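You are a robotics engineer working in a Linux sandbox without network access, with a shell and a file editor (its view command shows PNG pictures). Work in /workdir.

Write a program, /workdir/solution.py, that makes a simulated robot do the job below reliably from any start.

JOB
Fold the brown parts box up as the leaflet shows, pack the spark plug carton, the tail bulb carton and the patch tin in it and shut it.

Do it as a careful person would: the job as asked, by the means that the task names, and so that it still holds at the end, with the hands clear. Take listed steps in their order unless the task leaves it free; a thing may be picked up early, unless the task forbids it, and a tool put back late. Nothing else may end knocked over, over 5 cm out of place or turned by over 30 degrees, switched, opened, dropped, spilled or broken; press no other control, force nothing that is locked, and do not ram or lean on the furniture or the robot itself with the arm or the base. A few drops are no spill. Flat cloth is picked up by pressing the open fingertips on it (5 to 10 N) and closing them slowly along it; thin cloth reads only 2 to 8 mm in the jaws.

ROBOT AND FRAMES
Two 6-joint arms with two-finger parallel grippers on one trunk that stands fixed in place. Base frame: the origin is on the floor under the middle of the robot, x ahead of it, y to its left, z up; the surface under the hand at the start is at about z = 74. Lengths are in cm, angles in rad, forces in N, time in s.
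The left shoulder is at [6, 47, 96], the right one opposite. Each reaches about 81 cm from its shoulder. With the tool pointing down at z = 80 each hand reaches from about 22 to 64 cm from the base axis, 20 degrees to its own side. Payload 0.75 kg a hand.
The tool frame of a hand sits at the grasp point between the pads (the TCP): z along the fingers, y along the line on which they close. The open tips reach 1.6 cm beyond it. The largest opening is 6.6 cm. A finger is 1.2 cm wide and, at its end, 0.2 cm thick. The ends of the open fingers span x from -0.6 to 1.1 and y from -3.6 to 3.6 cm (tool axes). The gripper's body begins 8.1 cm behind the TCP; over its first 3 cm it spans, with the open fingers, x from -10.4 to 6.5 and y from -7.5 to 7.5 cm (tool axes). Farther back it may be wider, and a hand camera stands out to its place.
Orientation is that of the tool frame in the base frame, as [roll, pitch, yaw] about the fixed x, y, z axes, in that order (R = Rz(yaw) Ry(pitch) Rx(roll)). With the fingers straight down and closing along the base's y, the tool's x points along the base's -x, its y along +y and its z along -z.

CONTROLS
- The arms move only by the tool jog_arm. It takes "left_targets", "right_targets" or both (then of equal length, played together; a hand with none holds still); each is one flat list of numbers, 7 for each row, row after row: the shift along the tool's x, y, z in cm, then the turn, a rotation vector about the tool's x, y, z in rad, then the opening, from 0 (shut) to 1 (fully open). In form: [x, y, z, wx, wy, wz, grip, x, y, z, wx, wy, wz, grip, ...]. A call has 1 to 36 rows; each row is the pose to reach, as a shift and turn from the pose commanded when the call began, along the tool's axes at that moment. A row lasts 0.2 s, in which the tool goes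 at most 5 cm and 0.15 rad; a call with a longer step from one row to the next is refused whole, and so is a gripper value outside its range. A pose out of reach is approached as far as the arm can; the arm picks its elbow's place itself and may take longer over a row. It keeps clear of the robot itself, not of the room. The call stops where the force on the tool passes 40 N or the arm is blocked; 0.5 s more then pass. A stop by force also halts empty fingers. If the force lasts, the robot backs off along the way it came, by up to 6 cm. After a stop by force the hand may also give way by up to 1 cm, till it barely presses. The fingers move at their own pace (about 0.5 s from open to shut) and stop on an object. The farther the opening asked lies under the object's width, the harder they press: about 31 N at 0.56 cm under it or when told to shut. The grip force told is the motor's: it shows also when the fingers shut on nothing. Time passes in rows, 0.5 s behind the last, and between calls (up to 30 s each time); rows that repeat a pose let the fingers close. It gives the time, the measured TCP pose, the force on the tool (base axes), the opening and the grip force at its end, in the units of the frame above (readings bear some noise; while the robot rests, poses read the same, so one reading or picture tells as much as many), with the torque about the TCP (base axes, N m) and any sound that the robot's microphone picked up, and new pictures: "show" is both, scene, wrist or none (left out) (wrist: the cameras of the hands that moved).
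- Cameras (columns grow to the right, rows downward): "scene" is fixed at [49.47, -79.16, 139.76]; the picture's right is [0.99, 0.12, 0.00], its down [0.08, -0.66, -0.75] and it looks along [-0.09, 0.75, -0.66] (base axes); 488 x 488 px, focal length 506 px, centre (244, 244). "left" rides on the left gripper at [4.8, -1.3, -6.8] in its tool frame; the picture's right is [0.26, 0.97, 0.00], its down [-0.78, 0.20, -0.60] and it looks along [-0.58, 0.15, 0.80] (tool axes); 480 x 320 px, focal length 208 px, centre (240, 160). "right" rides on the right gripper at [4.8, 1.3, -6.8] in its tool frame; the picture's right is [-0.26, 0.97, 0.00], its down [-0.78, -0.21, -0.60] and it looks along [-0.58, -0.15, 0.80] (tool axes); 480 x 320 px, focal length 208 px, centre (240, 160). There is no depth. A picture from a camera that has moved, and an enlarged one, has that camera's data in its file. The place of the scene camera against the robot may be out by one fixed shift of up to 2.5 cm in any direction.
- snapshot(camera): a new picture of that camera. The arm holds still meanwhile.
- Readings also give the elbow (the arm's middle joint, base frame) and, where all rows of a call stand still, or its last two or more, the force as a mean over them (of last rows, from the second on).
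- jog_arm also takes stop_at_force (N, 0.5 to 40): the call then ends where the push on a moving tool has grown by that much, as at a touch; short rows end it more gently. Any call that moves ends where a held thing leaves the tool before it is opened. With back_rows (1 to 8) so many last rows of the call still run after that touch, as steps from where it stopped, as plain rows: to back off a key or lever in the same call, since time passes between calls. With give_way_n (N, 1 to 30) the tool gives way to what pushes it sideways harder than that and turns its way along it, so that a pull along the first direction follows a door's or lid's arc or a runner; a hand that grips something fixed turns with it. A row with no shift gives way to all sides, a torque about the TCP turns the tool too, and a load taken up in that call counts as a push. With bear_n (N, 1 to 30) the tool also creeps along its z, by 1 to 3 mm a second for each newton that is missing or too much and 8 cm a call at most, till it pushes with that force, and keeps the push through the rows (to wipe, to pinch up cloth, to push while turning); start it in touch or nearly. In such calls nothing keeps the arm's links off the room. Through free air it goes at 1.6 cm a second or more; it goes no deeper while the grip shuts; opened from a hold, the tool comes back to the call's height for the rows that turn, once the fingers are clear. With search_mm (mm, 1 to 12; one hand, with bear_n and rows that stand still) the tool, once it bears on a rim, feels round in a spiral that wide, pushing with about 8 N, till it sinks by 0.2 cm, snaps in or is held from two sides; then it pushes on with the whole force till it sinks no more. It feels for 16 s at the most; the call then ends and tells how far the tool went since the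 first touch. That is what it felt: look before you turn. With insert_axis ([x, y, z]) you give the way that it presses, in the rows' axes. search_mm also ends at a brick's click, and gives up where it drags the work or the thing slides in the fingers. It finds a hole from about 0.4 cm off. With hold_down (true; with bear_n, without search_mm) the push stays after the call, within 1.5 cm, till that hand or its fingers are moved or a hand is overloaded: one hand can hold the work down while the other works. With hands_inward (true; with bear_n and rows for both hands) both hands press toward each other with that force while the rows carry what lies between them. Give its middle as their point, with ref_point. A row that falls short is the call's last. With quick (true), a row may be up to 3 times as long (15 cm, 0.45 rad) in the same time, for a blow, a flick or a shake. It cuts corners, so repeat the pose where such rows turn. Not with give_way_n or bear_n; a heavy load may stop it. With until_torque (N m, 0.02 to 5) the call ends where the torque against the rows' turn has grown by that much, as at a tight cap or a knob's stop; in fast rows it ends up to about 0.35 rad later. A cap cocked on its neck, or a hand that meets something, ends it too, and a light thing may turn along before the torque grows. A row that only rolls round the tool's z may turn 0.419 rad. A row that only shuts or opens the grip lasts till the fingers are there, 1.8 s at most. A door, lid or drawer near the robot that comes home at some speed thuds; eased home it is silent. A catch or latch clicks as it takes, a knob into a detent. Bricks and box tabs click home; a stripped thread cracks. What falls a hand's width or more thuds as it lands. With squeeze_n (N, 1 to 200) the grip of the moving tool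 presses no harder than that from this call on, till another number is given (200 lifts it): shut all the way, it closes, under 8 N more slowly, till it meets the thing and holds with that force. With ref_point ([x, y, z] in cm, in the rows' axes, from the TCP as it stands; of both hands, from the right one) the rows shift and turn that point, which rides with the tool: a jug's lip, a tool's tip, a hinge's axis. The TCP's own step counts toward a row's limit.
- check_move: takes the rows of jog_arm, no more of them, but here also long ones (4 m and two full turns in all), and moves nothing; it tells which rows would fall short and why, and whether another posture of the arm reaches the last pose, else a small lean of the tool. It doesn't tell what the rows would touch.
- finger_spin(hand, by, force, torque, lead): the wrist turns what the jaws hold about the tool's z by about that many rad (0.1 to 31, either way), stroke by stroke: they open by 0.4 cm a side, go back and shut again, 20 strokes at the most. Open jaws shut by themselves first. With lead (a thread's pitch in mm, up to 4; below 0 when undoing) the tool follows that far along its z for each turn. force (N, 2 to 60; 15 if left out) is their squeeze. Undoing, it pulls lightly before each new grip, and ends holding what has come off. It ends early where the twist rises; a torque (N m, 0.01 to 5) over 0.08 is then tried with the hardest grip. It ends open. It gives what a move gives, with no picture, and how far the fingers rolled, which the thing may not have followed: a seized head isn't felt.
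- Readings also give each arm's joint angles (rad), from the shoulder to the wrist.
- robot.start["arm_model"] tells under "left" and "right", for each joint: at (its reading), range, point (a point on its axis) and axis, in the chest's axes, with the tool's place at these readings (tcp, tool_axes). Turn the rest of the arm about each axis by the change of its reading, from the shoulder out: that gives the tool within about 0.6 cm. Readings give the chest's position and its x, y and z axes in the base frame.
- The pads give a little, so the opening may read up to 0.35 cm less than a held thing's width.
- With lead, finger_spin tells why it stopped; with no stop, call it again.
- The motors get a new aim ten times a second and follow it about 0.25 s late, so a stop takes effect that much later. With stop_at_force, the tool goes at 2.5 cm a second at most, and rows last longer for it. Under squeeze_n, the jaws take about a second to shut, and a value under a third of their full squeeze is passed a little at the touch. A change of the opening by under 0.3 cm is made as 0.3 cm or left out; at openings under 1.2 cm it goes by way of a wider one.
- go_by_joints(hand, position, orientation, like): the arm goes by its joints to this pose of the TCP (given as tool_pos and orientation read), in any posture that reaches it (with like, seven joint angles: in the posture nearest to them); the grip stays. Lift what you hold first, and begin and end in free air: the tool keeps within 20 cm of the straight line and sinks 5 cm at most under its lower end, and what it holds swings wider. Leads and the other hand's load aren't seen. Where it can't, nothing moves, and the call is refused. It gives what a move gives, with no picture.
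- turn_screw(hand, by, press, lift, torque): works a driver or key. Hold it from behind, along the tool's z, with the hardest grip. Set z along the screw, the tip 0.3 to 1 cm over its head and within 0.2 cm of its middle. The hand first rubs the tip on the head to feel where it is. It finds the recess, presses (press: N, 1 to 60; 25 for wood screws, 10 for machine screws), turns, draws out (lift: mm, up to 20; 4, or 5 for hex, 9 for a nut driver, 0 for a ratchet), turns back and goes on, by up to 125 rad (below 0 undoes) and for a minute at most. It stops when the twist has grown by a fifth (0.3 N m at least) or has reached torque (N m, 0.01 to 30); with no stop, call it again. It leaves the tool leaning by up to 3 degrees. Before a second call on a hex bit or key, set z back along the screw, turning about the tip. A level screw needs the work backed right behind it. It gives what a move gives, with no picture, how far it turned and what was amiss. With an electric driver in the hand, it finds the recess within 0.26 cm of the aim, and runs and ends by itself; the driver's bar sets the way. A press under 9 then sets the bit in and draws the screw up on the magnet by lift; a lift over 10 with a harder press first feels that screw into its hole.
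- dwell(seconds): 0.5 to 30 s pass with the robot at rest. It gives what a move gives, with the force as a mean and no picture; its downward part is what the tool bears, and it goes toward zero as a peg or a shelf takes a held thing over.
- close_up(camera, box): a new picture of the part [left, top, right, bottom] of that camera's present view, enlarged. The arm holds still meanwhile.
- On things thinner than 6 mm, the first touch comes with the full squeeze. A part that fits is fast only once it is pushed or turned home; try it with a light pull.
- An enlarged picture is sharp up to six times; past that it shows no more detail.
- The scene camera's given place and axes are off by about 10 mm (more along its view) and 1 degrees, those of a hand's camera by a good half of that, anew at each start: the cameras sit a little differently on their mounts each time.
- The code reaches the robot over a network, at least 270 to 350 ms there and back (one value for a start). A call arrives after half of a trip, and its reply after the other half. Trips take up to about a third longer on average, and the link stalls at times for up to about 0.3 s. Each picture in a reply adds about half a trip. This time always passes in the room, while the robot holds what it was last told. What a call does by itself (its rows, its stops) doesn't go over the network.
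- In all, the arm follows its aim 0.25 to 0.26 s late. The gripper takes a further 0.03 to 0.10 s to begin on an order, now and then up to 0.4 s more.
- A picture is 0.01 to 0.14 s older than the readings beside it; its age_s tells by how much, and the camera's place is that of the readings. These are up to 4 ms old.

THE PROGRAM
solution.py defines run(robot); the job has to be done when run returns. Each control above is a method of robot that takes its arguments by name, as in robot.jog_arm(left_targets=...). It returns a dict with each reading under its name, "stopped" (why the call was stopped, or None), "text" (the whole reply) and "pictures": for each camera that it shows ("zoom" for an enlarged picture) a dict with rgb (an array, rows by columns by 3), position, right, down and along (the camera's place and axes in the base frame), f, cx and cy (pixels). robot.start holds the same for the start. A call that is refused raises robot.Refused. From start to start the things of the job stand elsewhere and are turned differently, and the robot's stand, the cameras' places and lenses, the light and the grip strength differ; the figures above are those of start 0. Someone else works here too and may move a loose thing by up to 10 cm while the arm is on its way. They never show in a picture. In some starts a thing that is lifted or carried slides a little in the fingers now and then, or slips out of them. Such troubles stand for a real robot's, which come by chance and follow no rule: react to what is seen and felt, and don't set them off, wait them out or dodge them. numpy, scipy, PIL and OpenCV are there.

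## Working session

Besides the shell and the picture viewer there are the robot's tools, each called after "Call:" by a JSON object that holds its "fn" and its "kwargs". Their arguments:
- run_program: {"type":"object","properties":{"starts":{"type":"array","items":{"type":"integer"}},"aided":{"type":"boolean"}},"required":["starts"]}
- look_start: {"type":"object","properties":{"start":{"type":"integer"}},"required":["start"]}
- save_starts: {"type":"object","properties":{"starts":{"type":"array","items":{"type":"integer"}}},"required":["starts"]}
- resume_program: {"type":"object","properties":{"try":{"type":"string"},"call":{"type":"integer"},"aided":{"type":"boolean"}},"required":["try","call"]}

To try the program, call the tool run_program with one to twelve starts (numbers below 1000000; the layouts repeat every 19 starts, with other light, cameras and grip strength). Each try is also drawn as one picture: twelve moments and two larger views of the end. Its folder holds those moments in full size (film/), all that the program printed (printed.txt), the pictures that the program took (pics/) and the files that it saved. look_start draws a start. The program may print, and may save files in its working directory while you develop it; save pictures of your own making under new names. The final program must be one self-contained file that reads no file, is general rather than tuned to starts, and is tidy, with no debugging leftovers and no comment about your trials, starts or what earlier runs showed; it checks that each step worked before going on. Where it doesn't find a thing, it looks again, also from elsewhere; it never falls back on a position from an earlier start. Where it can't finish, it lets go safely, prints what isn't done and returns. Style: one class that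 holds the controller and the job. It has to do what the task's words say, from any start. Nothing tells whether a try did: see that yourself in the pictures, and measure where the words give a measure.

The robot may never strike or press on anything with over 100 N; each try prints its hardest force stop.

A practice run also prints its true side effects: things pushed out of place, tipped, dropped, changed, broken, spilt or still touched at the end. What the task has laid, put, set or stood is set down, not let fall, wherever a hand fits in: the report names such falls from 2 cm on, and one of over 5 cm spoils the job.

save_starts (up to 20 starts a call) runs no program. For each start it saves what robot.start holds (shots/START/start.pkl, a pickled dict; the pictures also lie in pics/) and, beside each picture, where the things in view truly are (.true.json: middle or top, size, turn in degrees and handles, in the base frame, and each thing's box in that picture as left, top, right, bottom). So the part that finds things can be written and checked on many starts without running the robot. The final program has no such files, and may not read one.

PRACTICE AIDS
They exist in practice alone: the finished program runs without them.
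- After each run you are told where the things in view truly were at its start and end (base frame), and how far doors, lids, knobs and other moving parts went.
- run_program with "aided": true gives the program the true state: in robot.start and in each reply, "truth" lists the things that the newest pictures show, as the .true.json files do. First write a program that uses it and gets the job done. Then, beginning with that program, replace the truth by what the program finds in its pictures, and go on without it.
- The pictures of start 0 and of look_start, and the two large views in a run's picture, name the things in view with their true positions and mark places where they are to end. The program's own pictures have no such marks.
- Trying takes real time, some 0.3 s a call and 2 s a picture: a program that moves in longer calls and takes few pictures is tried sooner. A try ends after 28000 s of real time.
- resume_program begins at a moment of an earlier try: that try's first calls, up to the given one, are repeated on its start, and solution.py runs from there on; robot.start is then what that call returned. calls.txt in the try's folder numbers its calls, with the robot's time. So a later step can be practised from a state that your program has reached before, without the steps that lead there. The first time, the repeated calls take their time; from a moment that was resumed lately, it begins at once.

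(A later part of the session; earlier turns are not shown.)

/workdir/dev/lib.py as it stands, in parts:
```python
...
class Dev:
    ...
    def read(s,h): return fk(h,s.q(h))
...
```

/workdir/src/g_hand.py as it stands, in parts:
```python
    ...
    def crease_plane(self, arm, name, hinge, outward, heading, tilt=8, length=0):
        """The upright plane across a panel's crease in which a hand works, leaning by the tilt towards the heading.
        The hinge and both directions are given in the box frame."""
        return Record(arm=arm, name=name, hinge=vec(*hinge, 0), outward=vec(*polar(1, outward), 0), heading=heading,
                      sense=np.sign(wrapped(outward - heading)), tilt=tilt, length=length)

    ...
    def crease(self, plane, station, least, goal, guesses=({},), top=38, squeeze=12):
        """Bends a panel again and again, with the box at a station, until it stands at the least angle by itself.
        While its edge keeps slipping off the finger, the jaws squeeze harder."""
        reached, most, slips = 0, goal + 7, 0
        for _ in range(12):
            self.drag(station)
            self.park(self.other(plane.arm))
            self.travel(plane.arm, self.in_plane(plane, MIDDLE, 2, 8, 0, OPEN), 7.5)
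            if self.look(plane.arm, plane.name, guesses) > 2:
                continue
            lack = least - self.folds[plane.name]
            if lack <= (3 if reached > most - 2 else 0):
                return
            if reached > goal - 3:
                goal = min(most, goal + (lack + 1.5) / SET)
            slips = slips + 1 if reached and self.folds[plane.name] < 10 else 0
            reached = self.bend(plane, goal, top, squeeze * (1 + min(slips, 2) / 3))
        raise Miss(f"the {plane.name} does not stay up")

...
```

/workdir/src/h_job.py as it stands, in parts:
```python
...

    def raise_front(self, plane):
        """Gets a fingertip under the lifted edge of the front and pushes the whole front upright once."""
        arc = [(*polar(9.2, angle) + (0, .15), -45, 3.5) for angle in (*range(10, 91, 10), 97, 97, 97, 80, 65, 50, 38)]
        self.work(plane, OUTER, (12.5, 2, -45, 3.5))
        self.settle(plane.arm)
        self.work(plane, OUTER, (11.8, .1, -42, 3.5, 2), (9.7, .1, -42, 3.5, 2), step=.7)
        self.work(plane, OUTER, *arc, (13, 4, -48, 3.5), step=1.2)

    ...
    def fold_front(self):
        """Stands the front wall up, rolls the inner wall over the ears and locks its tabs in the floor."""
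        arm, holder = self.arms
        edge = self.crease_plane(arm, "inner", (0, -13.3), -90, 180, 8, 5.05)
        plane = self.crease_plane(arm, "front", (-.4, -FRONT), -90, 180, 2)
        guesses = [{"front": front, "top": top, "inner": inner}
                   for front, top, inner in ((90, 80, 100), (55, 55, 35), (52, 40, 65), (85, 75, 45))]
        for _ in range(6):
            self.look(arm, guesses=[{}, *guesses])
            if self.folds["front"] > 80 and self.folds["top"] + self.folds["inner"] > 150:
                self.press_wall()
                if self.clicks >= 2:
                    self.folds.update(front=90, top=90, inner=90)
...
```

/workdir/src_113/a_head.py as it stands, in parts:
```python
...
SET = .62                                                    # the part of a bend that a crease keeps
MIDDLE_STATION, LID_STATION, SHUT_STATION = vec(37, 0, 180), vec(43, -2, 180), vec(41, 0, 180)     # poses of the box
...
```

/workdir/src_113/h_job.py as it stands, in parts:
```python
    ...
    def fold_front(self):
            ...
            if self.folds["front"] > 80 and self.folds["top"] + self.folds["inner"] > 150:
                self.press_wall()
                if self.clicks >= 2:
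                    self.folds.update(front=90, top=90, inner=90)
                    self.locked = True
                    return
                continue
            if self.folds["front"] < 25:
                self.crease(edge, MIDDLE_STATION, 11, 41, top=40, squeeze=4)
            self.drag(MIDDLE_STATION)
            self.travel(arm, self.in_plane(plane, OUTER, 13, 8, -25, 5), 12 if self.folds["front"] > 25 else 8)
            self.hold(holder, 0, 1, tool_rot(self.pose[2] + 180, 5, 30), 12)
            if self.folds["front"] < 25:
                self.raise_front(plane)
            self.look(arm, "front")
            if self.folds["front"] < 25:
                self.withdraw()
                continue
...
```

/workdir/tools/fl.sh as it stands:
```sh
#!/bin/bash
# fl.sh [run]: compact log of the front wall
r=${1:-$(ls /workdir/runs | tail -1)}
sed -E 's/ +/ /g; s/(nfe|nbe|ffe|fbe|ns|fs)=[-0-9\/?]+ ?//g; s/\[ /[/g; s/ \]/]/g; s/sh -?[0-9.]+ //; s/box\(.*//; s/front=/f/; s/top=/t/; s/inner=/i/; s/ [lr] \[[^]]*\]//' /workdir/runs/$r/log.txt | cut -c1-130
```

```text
truly, at the end (base frame, cm): brown parts box middle [36.8, -0.6, 74.2], turned -180.0 degrees; spark plug carton middle [52.5, 47.9, 75.2], turned 0.0 degrees; brown parts box inside top [36.8, -0.8, 74.3], turned -180.0 degrees; tail bulb carton middle [42.2, 47.7, 75.3], turned 1.0 degrees; patch tin middle [44.7, -46.2, 75.0], turned -179.0 degrees; brown parts box lid flap middle [37.1, -29.8, 74.2], turned to 0.1 degrees (shut 90.0, open 0.0); brown parts box right lid wing middle [25.8, -20.9, 74.2], turned to 0.1 degrees (shut 90.0, open 0.0); brown parts box lid middle [37.0, -20.5, 74.2], turned to -0.0 degrees (shut 90.0, open 0.0); brown parts box left lid wing middle [48.1, -20.7, 74.2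], turned to 0.0 degrees (shut 90.0, open 0.0); brown parts box right back ear middle [30.0, -8.1, 76.7], turned to 88.1 degrees (shut 90.0, open 0.0); brown parts box back wall middle [36.9, -10.8, 74.2], turned to 0.0 degrees (shut 90.0, open 0.0); brown parts box inner wall middle [36.7, 15.4, 74.5], turned to -0.9 degrees (shut 90.0, open 0.0)
truly, parts that move: brown parts box right lid wing turns from 90 (shut) to 0 (open) degrees: 0 at the start, 0 to 0.1 on the way, 0.1 at the end; brown parts box lid turns from 90 (shut) to 0 (open) degrees: 0 at the start, -0.1 to 2.1 on the way, -0 at the end; brown parts box right back ear turns from 90 (shut) to 0 (open) degrees: 0 at the start, -43.4 to 151.6 on the way, 88.1 at the end; brown parts box lid flap turns from 90 (shut) to 0 (open) degrees: 0 at the start, 0 to 0.1 on the way, 0.1 at the end; brown parts box back wall turns from 90 (shut) to 0 (open) degrees: -0 at the start, -1.5 to 0.3 on the way, 0 at the end; brown parts box right side turns from 90 (shut) to 0 (open) degrees: 0 at the start, 0 to 150.6 on the way, 89.1 at the end; brown parts box left lid wing turns from 90 (shut) to 0 (open) degrees: 0 at the start, 0 to 0 on the way, 0 at the end; brown parts box right front ear turns from 90 (shut) to 0 (open) degrees: -0 at the start, -43.4 to 151.7 on the way, 88 at the end
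40 calibrate; 76 clear_table; 326 fold_sides; 393 fold_ears; 450 WITHDRAW the hand was stopped; 474 WITHDRAW the hand was stopped; 497 WITHDRAW the hand was stopped; 519 WITHDRAW the hand was stopped; 541 WITHDRAW the hand was stopped; 563 WITHDRAW the hand was stopped; 571 FAILED fold_front the hand was stopped top=6? ns=89? nfe=88? nbe=88 fs=88? ffe=87? fbe=86? box(36.8,-0.6,180)t0

start 619: the program ran to its end; ended at 1063 s after 424 calls; force stops 0; side effects: none; picture: runs/119_start619/film.png
truly, at the start (base frame, cm): brown parts box middle [44.5, 6.3, 74.1], turned 180.0 degrees; spark plug carton middle [37.9, 43.3, 75.2], turned -113.0 degrees; brown parts box inside top [44.5, 6.1, 74.3], turned 180.0 degrees; tail bulb carton middle [64.9, 19.1, 75.3], turned 61.0 degrees; brown parts box right back ear middle [32.2, -3.8, 74.1], turned to 0.0 degrees (shut 90.0, open 0.0); brown parts box right lid wing middle [33.2, -13.9, 74.1], turned to 0.0 degrees (shut 90.0, open 0.0); brown parts box back wall middle [44.4, -3.9, 74.1], turned to -0.0 degrees (shut 90.0, open 0.0); brown parts box lid middle [44.3, -13.6, 74.1], turned to 0.0 degrees (shut 90.0, open 0.0); brown parts box right side middle [32.3, 6.4, 74.1], turned to 0.0 degrees (shut 90.0, open 0.0); brown parts box lid flap middle [44.3, -22.9, 74.1], turned to 0.0 degrees (shut 90.0, open 0.0); brown parts box left lid wing middle [55.5, -14.0, 74.1], turned to 0.0 degrees (shut 90.0, open 0.0); brown parts box left back ear middle [56.6, -4.0, 74.1], turned to 0.0 degrees (shut 90.0, open 0.0); brown parts box right front ear middle [32.3, 16.6, 74.1], turned to -0.0 degrees (shut 90.0, open 0.0); brown parts box inner wall middle [44.6, 22.2, 74.1], turned to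 -0.0 degrees (shut 90.0, open 0.0); brown parts box wall top middle [44.6, 19.4, 74.1], turned to -0.0 degrees (shut 90.0, open 0.0); brown parts box front wall middle [44.5, 16.5, 74.1], turned to -0.0 degrees (shut 90.0, open 0.0)
truly, at the end (base frame, cm): brown parts box middle [37.9, 1.8, 74.2], turned -178.0 degrees; spark plug carton middle [37.9, 43.3, 75.2], turned -113.0 degrees; brown parts box inside top [37.9, 1.6, 74.3], turned -178.0 degrees; tail bulb carton middle [50.1, 47.4, 75.3], turned 1.0 degrees; patch tin middle [54.5, -40.4, 75.0], turned -101.0 degrees; brown parts box wall top middle [37.7, 9.1, 79.3], turned to 79.8 degrees (shut 90.0, open 0.0); brown parts box inner wall middle [37.7, 8.8, 76.9], turned to 99.3 degrees (shut 90.0, open 0.0); brown parts box front wall middle [37.7, 9.5, 76.7], turned to 89.5 degrees (shut 90.0, open 0.0); brown parts box left side middle [47.6, 2.1, 76.7], turned to 89.9 degrees (shut 90.0, open 0.0); brown parts box right side middle [28.3, 1.5, 76.7], turned to 90.1 degrees (shut 90.0, open 0.0); brown parts box left back ear middle [45.0, -5.5, 76.7], turned to 86.5 degrees (shut 90.0, open 0.0); brown parts box right back ear middle [31.4, -5.8, 76.7], turned to 87.9 degrees (shut 90.0, open 0.0); brown parts box back wall middle [38.2, -8.4, 74.2], turned to -0.1 degrees (shut 90.0, open 0.0); brown parts box lid flap middle [38.8, -27.4, 74.2], turned to 0.2 degrees (shut 90.0, open 0.0); brown parts box lid middle [38.5, -18.1, 74.1], turned to 0.1 degrees (shut 90.0, open 0.0); brown parts box right lid wing middle [27.4, -18.8, 74.2], turned to 0.1 degrees (shut 90.0, open 0.0)
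truly, parts that move: brown parts box right back ear turns from 90 (shut) to 0 (open) degrees: 0 at the start, -46 to 151.6 on the way, 87.9 at the end; brown parts box right lid wing turns from 90 (shut) to 0 (open) degrees: 0 at the start, 0 to 0.1 on the way, 0.1 at the end; brown parts box back wall turns from 90 (shut) to 0 (open) degrees: -0 at the start, -2.3 to 0.3 on the way, -0.1 at the end; brown parts box lid turns from 90 (shut) to 0 (open) degrees: 0 at the start, -0.5 to 2.4 on the way, 0.1 at the end; brown parts box right side turns from 90 (shut) to 0 (open) degrees: 0 at the start, 0 to 151.3 on the way, 90.1 at the end; brown parts box lid flap turns from 90 (shut) to 0 (open) degrees: 0 at the start, 0 to 0.2 on the way, 0.2 at the end; brown parts box left lid wing turns from 90 (shut) to 0 (open) degrees: 0 at the start, 0 to 0.1 on the way, 0.1 at the end; brown parts box left back ear turns from 90 (shut) to 0 (open) degrees: 0 at the start, -25.7 to 149 on the way, 86.5 at the end
42 calibrate; 77 clear_table; 307 fold_sides; 377 fold_ears; 424 fold_front;

start 754: the program ran to its end; ended at 1178 s after 482 calls; force stops 4, the hardest at 40 N; side effects: none; picture: runs/119_start754/film.png
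truly, at the start (base frame, cm): brown parts box middle [45.4, 19.5, 74.1], turned 152.0 degrees; spark plug carton middle [53.9, 46.3, 75.2], turned 87.0 degrees; brown parts box inside top [45.3, 19.4, 74.3], turned 152.0 degrees; tail bulb carton middle [39.5, 42.8, 75.3], turned -116.0 degrees; patch tin middle [43.4, -30.0, 75.0], turned -143.0 degrees; brown parts box lid middle [36.2, 1.9, 74.1], turned to 0.0 degrees (shut 90.0, open 0.0); brown parts box lid flap middle [31.9, -6.3, 74.1], turned to 0.0 degrees (shut 90.0, open 0.0); brown parts box right front ear middle [39.3, 34.3, 74.1], turned to -0.0 degrees (shut 90.0, open 0.0); brown parts box right lid wing middle [26.1, 6.7, 74.1], turned to 0.0 degrees (shut 90.0, open 0.0); brown parts box back wall middle [40.7, 10.5, 74.1], turned to -0.0 degrees (shut 90.0, open 0.0); brown parts box right side middle [34.6, 25.2, 74.1], turned to 0.0 degrees (shut 90.0, open 0.0); brown parts box left lid wing middle [45.9, -3.6, 74.1], turned to 0.0 degrees (shut 90.0, open 0.0); brown parts box right back ear middle [29.9, 16.2, 74.1], turned to 0.0 degrees (shut 90.0, open 0.0); brown parts box left back ear middle [51.5, 4.9, 74.1], turned to 0.0 degrees (shut 90.0, open 0.0); brown parts box front wall middle [50.1, 28.6, 74.1], turned to -0.0 degrees (shut 90.0, open 0.0); brown parts box wall top middle [51.5, 31.2, 74.1], turned to -0.0 degrees (shut 90.0, open 0.0)
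truly, at the end (base frame, cm): brown parts box middle [37.2, -1.8, 74.2], turned 180.0 degrees; spark plug carton middle [53.9, 46.3, 75.2], turned 87.0 degrees; brown parts box inside top [37.2, -2.0, 74.3], turned 180.0 degrees; tail bulb carton middle [39.5, 42.8, 75.3], turned -116.0 degrees; patch tin middle [44.0, -47.1, 75.0], turned 180.0 degrees; brown parts box wall top middle [37.2, 5.5, 79.3], turned to 79.1 degrees (shut 90.0, open 0.0); brown parts box inner wall middle [37.2, 5.2, 76.9], turned to 99.9 degrees (shut 90.0, open 0.0); brown parts box front wall middle [37.2, 5.9, 76.7], turned to 89.5 degrees (shut 90.0, open 0.0); brown parts box left side middle [46.9, -1.8, 76.7], turned to 88.8 degrees (shut 90.0, open 0.0); brown parts box right side middle [27.5, -1.8, 76.7], turned to 88.8 degrees (shut 90.0, open 0.0); brown parts box left back ear middle [44.0, -9.3, 76.8], turned to 87.1 degrees (shut 90.0, open 0.0); brown parts box right back ear middle [30.3, -9.3, 76.8], turned to 87.6 degrees (shut 90.0, open 0.0); brown parts box back wall middle [37.2, -12.0, 74.2], turned to -0.1 degrees (shut 90.0, open 0.0); brown parts box lid flap middle [37.1, -31.0, 74.2], turned to 0.1 degrees (shut 90.0, open 0.0); brown parts box right lid wing middle [26.0, -22.0, 74.2], turned to 0.1 degrees (shut 90.0, open 0.0); brown parts box lid middle [37.2, -21.7, 74.1], turned to 0.1 degrees (shut 90.0, open 0.0)
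truly, parts that move: brown parts box lid turns from 90 (shut) to 0 (open) degrees: 0 at the start, -0.1 to 1.7 on the way, 0.1 at the end; brown parts box lid flap turns from 90 (shut) to 0 (open) degrees: 0 at the start, 0 to 0.1 on the way, 0.1 at the end; brown parts box right front ear turns from 90 (shut) to 0 (open) degrees: -0 at the start, -24.8 to 152.3 on the way, 89.6 at the end; brown parts box right lid wing turns from 90 (shut) to 0 (open) degrees: 0 at the start, 0 to 0.1 on the way, 0.1 at the end; brown parts box back wall turns from 90 (shut) to 0 (open) degrees: -0 at the start, -2.2 to 0.4 on the way, -0.1 at the end; brown parts box right side turns from 90 (shut) to 0 (open) degrees: 0 at the start, 0 to 145.2 on the way, 88.8 at the end; brown parts box left lid wing turns from 90 (shut) to 0 (open) degrees: 0 at the start, 0 to 0.1 on the way, 0.1 at the end; brown parts box right back ear turns from 90 (shut) to 0 (open) degrees: 0 at the start, -24.8 to 151 on the way, 87.6 at the end
40 calibrate; 53 clear_table; 255 fold_sides; 336 fold_ears; 360 WITHDRAW the hand was stopped; 383 WITHDRAW the hand was stopped; 406 WITHDRAW the hand was stopped; 430 WITHDRAW the hand was stopped; 482 fold_front;

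start 609: the program ran to its end; ended at 1112 s after 460 calls; force stops 1, the hardest at 40 N; side effects: none; picture: runs/119_start609/film.png
truly, at the start (base frame, cm): brown parts box middle [41.2, -0.1, 74.1], turned 144.0 degrees; spark plug carton middle [30.3, 32.7, 75.2], turned -140.0 degrees; brown parts box inside top [41.1, -0.2, 74.3], turned 144.0 degrees; tail bulb carton middle [44.2, 29.4, 75.3], turned 157.0 degrees; patch tin middle [42.1, -42.8, 75.0], turned -33.0 degrees; brown parts box right front ear middle [37.5, 15.4, 74.1], turned to -0.0 degrees (shut 90.0, open 0.0); brown parts box right side middle [31.4, 7.2, 74.1], turned to 0.0 degrees (shut 90.0, open 0.0); brown parts box wall top middle [49.0, 10.5, 74.1], turned to -0.0 degrees (shut 90.0, open 0.0); brown parts box inner wall middle [50.7, 12.8, 74.1], turned to -0.0 degrees (shut 90.0, open 0.0); brown parts box front wall middle [47.3, 8.2, 74.1], turned to -0.0 degrees (shut 90.0, open 0.0); brown parts box back wall middle [35.2, -8.3, 74.1], turned to -0.0 degrees (shut 90.0, open 0.0); brown parts box lid middle [29.4, -16.1, 74.1], turned to -0.0 degrees (shut 90.0, open 0.0); brown parts box left lid wing middle [38.2, -23.0, 74.1], turned to 0.0 degrees (shut 90.0, open 0.0); brown parts box right lid wing middle [20.2, -9.8, 74.1], turned to 0.0 degrees (shut 90.0, open 0.0); brown parts box left back ear middle [45.0, -15.5, 74.1], turned to 0.0 degrees (shut 90.0, open 0.0); brown parts box right back ear middle [25.4, -1.0, 74.1], turned to 0.0 degrees (shut 90.0, open 0.0)
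truly, at the end (base frame, cm): brown parts box middle [38.2, -0.3, 74.2], turned 179.0 degrees; spark plug carton middle [44.8, 46.3, 75.2], turned 178.0 degrees; brown parts box inside top [38.2, -0.4, 74.3], turned 179.0 degrees; tail bulb carton middle [54.7, 46.1, 75.3], turned 179.0 degrees; patch tin middle [42.1, -42.8, 75.0], turned -33.0 degrees; brown parts box wall top middle [38.4, 7.1, 79.3], turned to 79.9 degrees (shut 90.0, open 0.0); brown parts box inner wall middle [38.4, 6.7, 76.9], turned to 99.2 degrees (shut 90.0, open 0.0); brown parts box front wall middle [38.4, 7.4, 76.7], turned to 89.5 degrees (shut 90.0, open 0.0); brown parts box left front ear middle [45.1, 6.9, 76.8], turned to 89.6 degrees (shut 90.0, open 0.0); brown parts box right front ear middle [31.6, 7.2, 76.7], turned to 89.6 degrees (shut 90.0, open 0.0); brown parts box left side middle [47.9, -0.5, 76.7], turned to 88.8 degrees (shut 90.0, open 0.0); brown parts box right side middle [28.5, 0.0, 76.7], turned to 89.7 degrees (shut 90.0, open 0.0); brown parts box left back ear middle [44.9, -7.8, 76.8], turned to 87.8 degrees (shut 90.0, open 0.0); brown parts box right back ear middle [31.2, -7.6, 76.7], turned to 86.6 degrees (shut 90.0, open 0.0); brown parts box back wall middle [38.0, -10.5, 74.2], turned to -0.1 degrees (shut 90.0, open 0.0); brown parts box right lid wing middle [26.6, -20.2, 74.2], turned to 0.1 degrees (shut 90.0, open 0.0)
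truly, parts that move: brown parts box right front ear turns from 90 (shut) to 0 (open) degrees: -0 at the start, -44.5 to 150.8 on the way, 89.6 at the end; brown parts box right side turns from 90 (shut) to 0 (open) degrees: 0 at the start, 0 to 150.8 on the way, 89.7 at the end; brown parts box wall top turns from 90 (shut) to 0 (open) degrees: -0 at the start, -0.1 to 97.1 on the way, 79.9 at the end; brown parts box inner wall turns from 90 (shut) to 0 (open) degrees: -0 at the start, -0.8 to 106.8 on the way, 99.2 at the end; brown parts box front wall turns from 90 (shut) to 0 (open) degrees: -0 at the start, -1.7 to 90.8 on the way, 89.5 at the end; brown parts box back wall turns from 90 (shut) to 0 (open) degrees: -0 at the start, -1.4 to 0.5 on the way, -0.1 at the end; brown parts box lid turns from 90 (shut) to 0 (open) degrees: -0 at the start, -0.1 to 1.5 on the way, -0 at the end; brown parts box left lid wing turns from 90 (shut) to 0 (open) degrees: 0 at the start, 0 to 0 on the way, 0 at the end
40 calibrate; 69 clear_table; 312 fold_sides; 379 fold_ears; 412 WITHDRAW the hand was stopped; 460 fold_front;

start 629: the program ran to its end; ended at 959 s after 369 calls; force stops 0; side effects: none; picture: runs/119_start629/film.png
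truly, at the start (base frame, cm): brown parts box middle [46.4, 1.6, 74.1], turned 13.0 degrees; spark plug carton middle [28.2, 33.7, 75.2], turned 90.0 degrees; brown parts box inside top [46.3, 1.7, 74.3], turned 13.0 degrees; tail bulb carton middle [45.5, 43.5, 75.3], turned -152.0 degrees; patch tin middle [27.2, -21.5, 75.0], turned 177.0 degrees; brown parts box left front ear middle [36.8, -11.2, 74.1], turned to -0.0 degrees (shut 90.0, open 0.0); brown parts box left side middle [34.5, -1.2, 74.1], turned to 0.0 degrees (shut 90.0, open 0.0); brown parts box lid flap middle [39.8, 30.0, 74.1], turned to 0.0 degrees (shut 90.0, open 0.0); brown parts box front wall middle [48.7, -8.4, 74.1], turned to -0.0 degrees (shut 90.0, open 0.0); brown parts box lid middle [41.9, 21.0, 74.1], turned to 0.0 degrees (shut 90.0, open 0.0); brown parts box wall top middle [49.4, -11.2, 74.1], turned to -0.0 degrees (shut 90.0, open 0.0); brown parts box left back ear middle [32.2, 8.7, 74.1], turned to 0.0 degrees (shut 90.0, open 0.0); brown parts box inner wall middle [50.0, -14.0, 74.1], turned to -0.0 degrees (shut 90.0, open 0.0); brown parts box left lid wing middle [30.9, 18.7, 74.1], turned to 0.0 degrees (shut 90.0, open 0.0); brown parts box right lid wing middle [52.7, 23.8, 74.1], turned to 0.0 degrees (shut 90.0, open 0.0); brown parts box back wall middle [44.1, 11.5, 74.1], turned to -0.0 degrees (shut 90.0, open 0.0)
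truly, at the end (base frame, cm): brown parts box middle [38.0, -1.4, 74.2], turned -1.0 degrees; spark plug carton middle [55.1, 46.7, 75.2], turned 178.0 degrees; brown parts box inside top [38.0, -1.3, 74.3], turned -1.0 degrees; tail bulb carton middle [45.5, 43.5, 75.3], turned -152.0 degrees; brown parts box wall top middle [37.8, -8.8, 79.3], turned to 79.9 degrees (shut 90.0, open 0.0); brown parts box inner wall middle [37.8, -8.4, 76.9], turned to 99.2 degrees (shut 90.0, open 0.0); brown parts box front wall middle [37.8, -9.1, 76.7], turned to 89.5 degrees (shut 90.0, open 0.0); brown parts box right front ear middle [44.5, -8.9, 76.7], turned to 89.6 degrees (shut 90.0, open 0.0); brown parts box left front ear middle [31.1, -8.6, 76.7], turned to 89.6 degrees (shut 90.0, open 0.0); brown parts box right side middle [47.7, -1.7, 76.7], turned to 89.9 degrees (shut 90.0, open 0.0); brown parts box left side middle [28.4, -1.2, 76.7], turned to 89.9 degrees (shut 90.0, open 0.0); brown parts box right back ear middle [45.0, 5.9, 76.7], turned to 86.4 degrees (shut 90.0, open 0.0); brown parts box left back ear middle [31.4, 6.2, 76.7], turned to 87.3 degrees (shut 90.0, open 0.0); brown parts box back wall middle [38.3, 8.8, 74.2], turned to -0.1 degrees (shut 90.0, open 0.0); brown parts box lid flap middle [38.8, 27.7, 74.2], turned to 0.1 degrees (shut 90.0, open 0.0); brown parts box lid middle [38.5, 18.5, 74.1], turned to 0.1 degrees (shut 90.0, open 0.0)
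truly, parts that move: brown parts box left front ear turns from 90 (shut) to 0 (open) degrees: -0 at the start, -36 to 150.7 on the way, 89.6 at the end; brown parts box left side turns from 90 (shut) to 0 (open) degrees: 0 at the start, 0 to 148.7 on the way, 89.9 at the end; brown parts box lid flap turns from 90 (shut) to 0 (open) degrees: 0 at the start, 0 to 0.1 on the way, 0.1 at the end; brown parts box front wall turns from 90 (shut) to 0 (open) degrees: -0 at the start, -2.3 to 90.5 on the way, 89.5 at the end; brown parts box lid turns from 90 (shut) to 0 (open) degrees: 0 at the start, -0.5 to 1.8 on the way, 0.1 at the end; brown parts box wall top turns from 90 (shut) to 0 (open) degrees: -0 at the start, -0.1 to 97.2 on the way, 79.9 at the end; brown parts box left back ear turns from 90 (shut) to 0 (open) degrees: 0 at the start, -36 to 150.2 on the way, 87.3 at the end; brown parts box inner wall turns from 90 (shut) to 0 (open) degrees: -0 at the start, -0.8 to 107.3 on the way, 99.2 at the end
40 calibrate; 66 clear_table; 251 fold_sides; 321 fold_ears; 369 fold_front;

start 593: the program ran to its end; ended at 1071 s after 427 calls; force stops 0; side effects: none; picture: runs/119_start593/film.png
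truly, at the start (base frame, cm): brown parts box middle [46.8, 9.3, 74.1], turned 155.0 degrees; spark plug carton middle [33.9, 34.6, 75.2], turned 39.0 degrees; brown parts box inside top [46.8, 9.1, 74.3], turned 155.0 degrees; tail bulb carton middle [43.3, 35.3, 75.3], turned -34.0 degrees; patch tin middle [54.6, -27.5, 75.0], turned -180.0 degrees; brown parts box lid middle [38.4, -8.8, 74.1], turned to 0.0 degrees (shut 90.0, open 0.0); brown parts box right lid wing middle [28.2, -4.4, 74.1], turned to 0.0 degrees (shut 90.0, open 0.0); brown parts box back wall middle [42.5, 0.0, 74.1], turned to -0.0 degrees (shut 90.0, open 0.0); brown parts box right back ear middle [31.5, 5.2, 74.1], turned to 0.0 degrees (shut 90.0, open 0.0); brown parts box lid flap middle [34.5, -17.2, 74.1], turned to 0.0 degrees (shut 90.0, open 0.0); brown parts box right front ear middle [40.1, 23.7, 74.1], turned to -0.0 degrees (shut 90.0, open 0.0); brown parts box right side middle [35.8, 14.4, 74.1], turned to 0.0 degrees (shut 90.0, open 0.0); brown parts box left lid wing middle [48.4, -13.8, 74.1], turned to 0.0 degrees (shut 90.0, open 0.0); brown parts box front wall middle [51.2, 18.6, 74.1], turned to -0.0 degrees (shut 90.0, open 0.0); brown parts box wall top middle [52.4, 21.2, 74.1], turned to -0.0 degrees (shut 90.0, open 0.0); brown parts box left back ear middle [53.6, -5.1, 74.1], turned to 0.0 degrees (shut 90.0, open 0.0)
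truly, at the end (base frame, cm): brown parts box middle [36.5, 0.5, 74.2], turned -180.0 degrees; spark plug carton middle [53.4, 47.4, 75.2], turned -1.0 degrees; brown parts box inside top [36.5, 0.3, 74.3], turned -180.0 degrees; tail bulb carton middle [43.1, 47.3, 75.3], turned 0.0 degrees; patch tin middle [44.0, -46.7, 75.0], turned -179.0 degrees; brown parts box wall top middle [36.5, 7.9, 79.3], turned to 80.3 degrees (shut 90.0, open 0.0); brown parts box inner wall middle [36.5, 7.5, 76.9], turned to 98.8 degrees (shut 90.0, open 0.0); brown parts box front wall middle [36.5, 8.2, 76.7], turned to 89.5 degrees (shut 90.0, open 0.0); brown parts box left side middle [46.2, 0.6, 76.7], turned to 89.9 degrees (shut 90.0, open 0.0); brown parts box right side middle [26.8, 0.4, 76.7], turned to 90.0 degrees (shut 90.0, open 0.0); brown parts box left back ear middle [43.3, -6.9, 76.7], turned to 87.3 degrees (shut 90.0, open 0.0); brown parts box right back ear middle [29.7, -7.0, 76.7], turned to 87.8 degrees (shut 90.0, open 0.0); brown parts box back wall middle [36.6, -9.7, 74.2], turned to -0.1 degrees (shut 90.0, open 0.0); brown parts box right lid wing middle [25.5, -19.8, 74.2], turned to 0.1 degrees (shut 90.0, open 0.0); brown parts box lid flap middle [36.7, -28.7, 74.2], turned to 0.2 degrees (shut 90.0, open 0.0); brown parts box lid middle [36.6, -19.4, 74.1], turned to 0.1 degrees (shut 90.0, open 0.0)
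truly, parts that move: brown parts box lid turns from 90 (shut) to 0 (open) degrees: 0 at the start, -0.1 to 1.8 on the way, 0.1 at the end; brown parts box right lid wing turns from 90 (shut) to 0 (open) degrees: 0 at the start, 0 to 0.1 on the way, 0.1 at the end; brown parts box back wall turns from 90 (shut) to 0 (open) degrees: -0 at the start, -1.6 to 0.8 on the way, -0.1 at the end; brown parts box right back ear turns from 90 (shut) to 0 (open) degrees: 0 at the start, -44.1 to 151.5 on the way, 87.8 at the end; brown parts box lid flap turns from 90 (shut) to 0 (open) degrees: 0 at the start, 0 to 0.2 on the way, 0.2 at the end; brown parts box right front ear turns from 90 (shut) to 0 (open) degrees: -0 at the start, -44.2 to 152.2 on the way, 89.6 at the end; brown parts box right side turns from 90 (shut) to 0 (open) degrees: 0 at the start, 0 to 150.8 on the way, 90 at the end; brown parts box left lid wing turns from 90 (shut) to 0 (open) degrees: 0 at the start, 0 to 0.1 on the way, 0.1 at the end
42 calibrate; 87 clear_table; 304 fold_sides; 381 fold_ears; 427 fold_front;

start 735: the program ran to its end; ended at 1235 s after 501 calls; force stops 6, the hardest at 45 N; side effects: none; picture: runs/119_start735/film.png
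truly, at the start (base frame, cm): brown parts box middle [45.4, 19.5, 74.1], turned 152.0 degrees; spark plug carton middle [53.9, 46.3, 75.2], turned 87.0 degrees; brown parts box inside top [45.3, 19.4, 74.3], turned 152.0 degrees; tail bulb carton middle [39.5, 42.8, 75.3], turned -116.0 degrees; patch tin middle [43.4, -30.0, 75.0], turned -143.0 degrees; brown parts box right front ear middle [39.3, 34.3, 74.1], turned to -0.0 degrees (shut 90.0, open 0.0); brown parts box lid flap middle [31.9, -6.3, 74.1], turned to 0.0 degrees (shut 90.0, open 0.0); brown parts box right side middle [34.6, 25.2, 74.1], turned to 0.0 degrees (shut 90.0, open 0.0); brown parts box lid middle [36.2, 1.9, 74.1], turned to 0.0 degrees (shut 90.0, open 0.0); brown parts box right lid wing middle [26.1, 6.7, 74.1], turned to 0.0 degrees (shut 90.0, open 0.0); brown parts box front wall middle [50.1, 28.6, 74.1], turned to -0.0 degrees (shut 90.0, open 0.0); brown parts box wall top middle [51.5, 31.2, 74.1], turned to -0.0 degrees (shut 90.0, open 0.0); brown parts box inner wall middle [52.8, 33.7, 74.1], turned to -0.0 degrees (shut 90.0, open 0.0); brown parts box right back ear middle [29.9, 16.2, 74.1], turned to 0.0 degrees (shut 90.0, open 0.0); brown parts box back wall middle [40.7, 10.5, 74.1], turned to -0.0 degrees (shut 90.0, open 0.0); brown parts box left lid wing middle [45.9, -3.6, 74.1], turned to 0.0 degrees (shut 90.0, open 0.0)
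truly, at the end (base frame, cm): brown parts box middle [37.3, -0.7, 74.2], turned 179.0 degrees; spark plug carton middle [53.9, 46.3, 75.2], turned 87.0 degrees; brown parts box inside top [37.3, -0.9, 74.3], turned 179.0 degrees; tail bulb carton middle [39.5, 42.8, 75.3], turned -116.0 degrees; patch tin middle [44.0, -47.1, 75.0], turned -180.0 degrees; brown parts box lid flap middle [37.0, -29.9, 74.2], turned to 0.2 degrees (shut 90.0, open 0.0); brown parts box right lid wing middle [25.9, -20.8, 74.2], turned to 0.2 degrees (shut 90.0, open 0.0); brown parts box lid middle [37.1, -20.6, 74.2], turned to -0.0 degrees (shut 90.0, open 0.0); brown parts box inner wall middle [37.4, 15.2, 74.5], turned to -0.6 degrees (shut 90.0, open 0.0); brown parts box left lid wing middle [48.2, -21.0, 74.2], turned to 0.0 degrees (shut 90.0, open 0.0); brown parts box right back ear middle [30.3, -8.1, 76.8], turned to 88.1 degrees (shut 90.0, open 0.0); brown parts box wall top middle [37.4, 12.4, 74.2], turned to 6.9 degrees (shut 90.0, open 0.0); brown parts box back wall middle [37.2, -10.9, 74.2], turned to -0.0 degrees (shut 90.0, open 0.0); brown parts box right front ear middle [30.5, 6.8, 76.8], turned to 88.1 degrees (shut 90.0, open 0.0); brown parts box front wall middle [37.4, 9.5, 74.2], turned to 0.0 degrees (shut 90.0, open 0.0)
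truly, parts that move: brown parts box right front ear turns from 90 (shut) to 0 (open) degrees: -0 at the start, -30.8 to 151.7 on the way, 88.1 at the end; brown parts box lid flap turns from 90 (shut) to 0 (open) degrees: 0 at the start, 0 to 0.2 on the way, 0.2 at the end; brown parts box right side turns from 90 (shut) to 0 (open) degrees: 0 at the start, 0 to 147.5 on the way, 88 at the end; brown parts box lid turns from 90 (shut) to 0 (open) degrees: 0 at the start, -0.1 to 2 on the way, -0 at the end; brown parts box right lid wing turns from 90 (shut) to 0 (open) degrees: 0 at the start, 0 to 0.3 on the way, 0.2 at the end; brown parts box front wall turns from 90 (shut) to 0 (open) degrees: -0 at the start, -2.5 to 0.5 on the way, 0 at the end; brown parts box wall top turns from 90 (shut) to 0 (open) degrees: -0 at the start, -0 to 21.3 on the way, 6.9 at the end; brown parts box inner wall turns from 90 (shut) to 0 (open) degrees: -0 at the start, -0.6 to 14.6 on the way, -0.6 at the end
40 calibrate; 57 clear_table; 272 fold_sides; 339 fold_ears; 375 WITHDRAW the hand was stopped; 399 WITHDRAW the hand was stopped; 421 WITHDRAW the hand was stopped; 446 WITHDRAW the hand was stopped; 469 WITHDRAW the hand was stopped; 492 WITHDRAW the hand was stopped; 500 FAILED fold_front the hand was stopped top=7 ns=88? nfe=88 nbe=88 fs=86? ffe=87? fbe=88? box(37.3,-0.7,179)t0
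```

```bash
cd /workdir && cp sol_113.py solution.py; python3 tools/fstat.py 119 | cut -c1-260; tools/fl.sh 119_start735 | sed -n '/== fold_front/,$p' | head -42; grep -B3 STOPPED runs/119_start614/log.txt | grep -v 'held thing' | tail -8 | cut -c1-220
```

```text
119:24 (-0.9:21/14) (-0.8:24/13) !! F36:11/1 P(z3.9 97/49) CC
119:27 (-0.7:20/14) F38:8/1 P(z3.5 97/49) CC
119:34 (-0.5:21/14) (-0.6:24/13) !! !! !! !! F36:10/1 P(z3.7 97/47) CC
119:36 (-0.4:0/0) (-0.4:0/0) (-0.8:19/15) (-0.3:24/14) F39:11/1 P(z3.9 97/40) CC
119:593 (-0.9:16/20) F37:4/8 P(z3.8 97/47) CC
119:609 (-0.8:0/0) (-0.8:21/14) !! F38:9/1 P(z3.6 97/46) CC
119:614 (-0.5:0/0) (-0.6:20/15) !! !! !! !! !! !! !!
119:619 (-0.7:18/18) F39:7/6 P(z4.8 91/24) CC
119:629 (-0.8:21/14) F38:9/1 P(z4.6 88/40) CC
119:735 (-0.7:0/0) (-0.6:21/15) !! !! !! !! !! !! !!
119:754 (-0.7:19/15) !! !! !! !! F38:8/1 P(z3.7 92/49) CC
119:800 (-0.4:0/0) (-0.9:20/15) F36:8/1 P(z3.4 97/49) CC
339 == fold_front t=889
341 look () moved 0.1 pose [37.2 0.9 179.8] err [0.09 0.13 -0.24] share 1.00 [212, 77, 101, 96, 56] 
344 look ('inner',) moved 0.0 pose [37.2 1. 179.8] err [0.07 0.17 -0.24] share 1.00 [197] 
345 in [-1.26 1.41] out [5.32 1.14] w 6.59 F [0 0 1] 
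347 in [-0.99 0.19] out [5.55 -0.1] w 6.55 F [-3 4 21] 
348 in [-1.03 0.21] out [5.55 -0.04] w 6.59 F [3 -3 23] 
349 in [-0.97 0.15] out [5.61 -0.13] w 6.59 F [-2 2 20] 
350 in [-1. 0.17] out [5.59 -0.09] w 6.59 F [1 -1 19] 
351 in [-0.97 0.27] out [5.57 -0.05] w 6.55 F [-2 3 25] 
352 in [-0.9 0.12] out [5.63 -0.14] w 6.54 F [1 -1 20] 
353 in [-0.71 0.23] out [5.34 -0.04] w 6.06 F [-1 2 23] 
354 in [-0.67 0.27] out [3.83 2.59] w 5.07 F [3 -2 21] 
355 in [-0.65 7.93] out [5.94 7.94] w 6.59 F [0 0 -2] 
358 look ('inner',) moved 0.1 pose [37.3 1. 179.9] err [0.07 0.24 -0.08] share 1.00 [201] 
359 in [-1.14 1.57] out [5.44 1.27] w 6.59 F [-1 1 2] 
360 in [-0.96 0.25] out [5.6 -0.03] w 6.57 F [-4 2 21] 
361 in [-0.65 0.18] out [5.39 -0.08] w 6.04 F [-3 2 22] 
362 in [-0.58 0.17] out [4.55 2.86] w 5.79 F [6 -8 24] t21 i15 
363 in [-0.53 8.09] out [6.02 8.08] w 6.55 F [1 1 -2] t7 
366 look ('inner',) moved 0.2 pose [37.2 1.1 179.6] err [0.04 0.24 -0.39] share 1.00 [196] t0/7 i7/-1 
372 in [10.03 4.36] out [12.47 1.9] w 3.46 F [-1 1 1] t7 
375 STOPPED stopped in row 8 (left hand): the force on the tool passed its limit a [[-1.6, 1.4, 2.6], [-0.4, -1.4, 6.0]]
375 WITHDRAW t7 
Traceback (most recent call last):
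 File "solution.py", line 1535, in attempt
 File "solution.py", line 1310, in fold_front
 File "solution.py", line 1242, in raise_front
 File "solution.py", line 1612, in work
 File "solution.py", line 1102, in work
 File "solution.py", line 615, in move
 File "solution.py", line 612, in send
<run_path>.Miss: the hand was stopped

379 anchor l before [-0.2 -0.1 0.1] [0. -0. -0.1] trim [0.3 0. 0.1] after [-0.1 -0.1 -0.] 
384 look () moved 0.3 pose [37.2 0.8 179.6] err [0.06 0.21 -0.41] share 1.00 [181] t0/7 i7/-1 
386 look () moved 0.0 pose [37.2 0.8 179.6] err [0.06 0.17 -0.4] share 1.00 [186, 94, 109, 111, 95] t0/7 i7/-1 
389 look ('inner',) moved 0.1 pose [37.2 0.8 179.6] err [0.11 0.24 -0.41] share 1.00 [200] t0/7 i7/-1 
396 in [10.15 4.53] out [12.74 1.95] w 3.65 F [0 1 1] t7 
399 STOPPED stopped in row 8 (left hand): the force on the tool passed its limit a [[-10.1, 16.8, 20.1], [-1.1, -0.9, 5.2]]
399 WITHDRAW t7 
Traceback (most recent call last):
 File "solution.py", line 1535, in attempt
533 look ('inner',) moved 0.1 pose [ 37.2  -0.7 179.5] err [ 0.54 -0.61 -1.47] share 1.00 [119] top=0/6 inner=7/-1 ns=93/89 nfe=86/88 nbe=88/88 fs=89/88 ffe=89/87 fbe=88/86
540     l [ 12.5   2.  -45.    3.5] in [10.02  4.53] out [12.6   1.95] w 3.65 sh 0.8 F [0 1 2] top=6 ns=89 nfe=88 nbe=88 fs=88 ffe=87 fbe=86 box(36.7,-0.1,181)t0
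541 STOPPED stopped in row 7 (left hand): the force on the tool passed its limit a [[0.1, -0.8, -0.3], [-1.6, -1.6, 5.7]]
--
552 look () moved 0.0 pose [ 37.1  -1.  179.5] err [ 0.45 -0.58 -1.55] share 1.00 [144, 59, 50, 49, 60] top=0/6 inner=7/-1 ns=93/89 nfe=86/88 nbe=88/88 fs=89/88 ffe=89/87 fbe=88/86
555 look ('inner',) moved 0.1 pose [ 37.3  -1.  179.5] err [ 0.57 -0.57 -1.52] share 0.99 [115] top=0/6 inner=7/-1 ns=93/89 nfe=86/88 nbe=88/88 fs=89/88 ffe=89/87 fbe=88/86
562     l [ 12.5   2.  -45.    3.5] in [9.92 4.48] out [12.52  1.9 ] w 3.66 sh 1.0 F [1 0 0] top=6 ns=89 nfe=88 nbe=88 fs=88 ffe=87 fbe=86 box(36.7,-0.4,181)t0
563 STOPPED stopped in row 7 (left hand): the force on the tool passed its limit a [[-6.5, 6.5, 10.7], [-3.3, -1.7, 6.7]]
```

```bash
cd /workdir && grep -h "look ('far wing'" runs/109_start716/log.txt runs/11[0-2]_start716/log.txt | sed -E 's/.*(fw=[-0-9\/]+).*/\1/; s/^ *[0-9]+ look.*/0/' | sort | uniq -c | sort -rn | head -8 | tr '\n' ' '; cp src_113/*.py src/ && python3 - <<'EOF'
p='src/g_hand.py'; s=open(p).read()
old='''            if reached > goal - 3:
                goal = min(most, goal + (lack + 1.5) / SET)
            slips = slips + 1 if reached and self.folds[plane.name] < 10 else 0
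'''
new='''            slips = slips + 1 if reached and self.folds[plane.name] < min(10, least / 2) else 0
            if reached > goal - 3 and not slips:
                goal = min(most, goal + (lack + 1.5) / SET)
'''
assert old in s; open(p,'w').write(s.replace(old,new))
p='src/h_job.py'; s=open(p).read()
old='''                self.crease(edge, MIDDLE_STATION, 11, 41, top=40, squeeze=4)
'''
assert old in s; s=s.replace(old,'''                self.lift_front_edge()
''')
old='''        edge = self.crease_plane(arm, "inner", (0, -13.3), -90, 180, 8, 5.05)
'''
assert old in s; s=s.replace(old,'')
old='''    def raise_front(self, plane):
'''
s=s.replace(old,'''    def lift_front_edge(self):
        """Bends the edge of the front up just far enough for a fingertip. This is done in two small stages, because
        the inner of the two creases there would grow softer than the outer one if it took a large bend first."""
        edge = self.crease_plane(self.front_arm, "inner", (0, -13.3), -90, 180, 8, 5.05)
        for least, goal in ((5, 33), (11, 41)):
            self.crease(edge, MIDDLE_STATION, least, goal, top=40, squeeze=4)

'''+old)
open(p,'w').write(s)
EOF
diff -r src src_113; tools/mk.sh x13
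```

```text
     23 0       2 fw=27/26       1 fw=93/92       1 fw=91/90       1 fw=55/53       1 fw=52/52       1 fw=5/5       1 fw=5/4 diff -r src/g_hand.py src_113/g_hand.py
161,162c161
<             slips = slips + 1 if reached and self.folds[plane.name] < min(10, least / 2) else 0
<             if reached > goal - 3 and not slips:
---
>             if reached > goal - 3:
163a163
>             slips = slips + 1 if reached and self.folds[plane.name] < 10 else 0
diff -r src/h_job.py src_113/h_job.py
54,60d53
<     def lift_front_edge(self):
<         """Bends the edge of the front up just far enough for a fingertip. This is done in two small stages, because
<         the inner of the two creases there would grow softer than the outer one if it took a large bend first."""
<         edge = self.crease_plane(self.front_arm, "inner", (0, -13.3), -90, 180, 8, 5.05)
<         for least, goal in ((5, 33), (11, 41)):
<             self.crease(edge, MIDDLE_STATION, least, goal, top=40, squeeze=4)
< 
114a108
>         edge = self.crease_plane(arm, "inner", (0, -13.3), -90, 180, 8, 5.05)
128c122
<                 self.lift_front_edge()
---
>                 self.crease(edge, MIDDLE_STATION, 11, 41, top=40, squeeze=4)
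```

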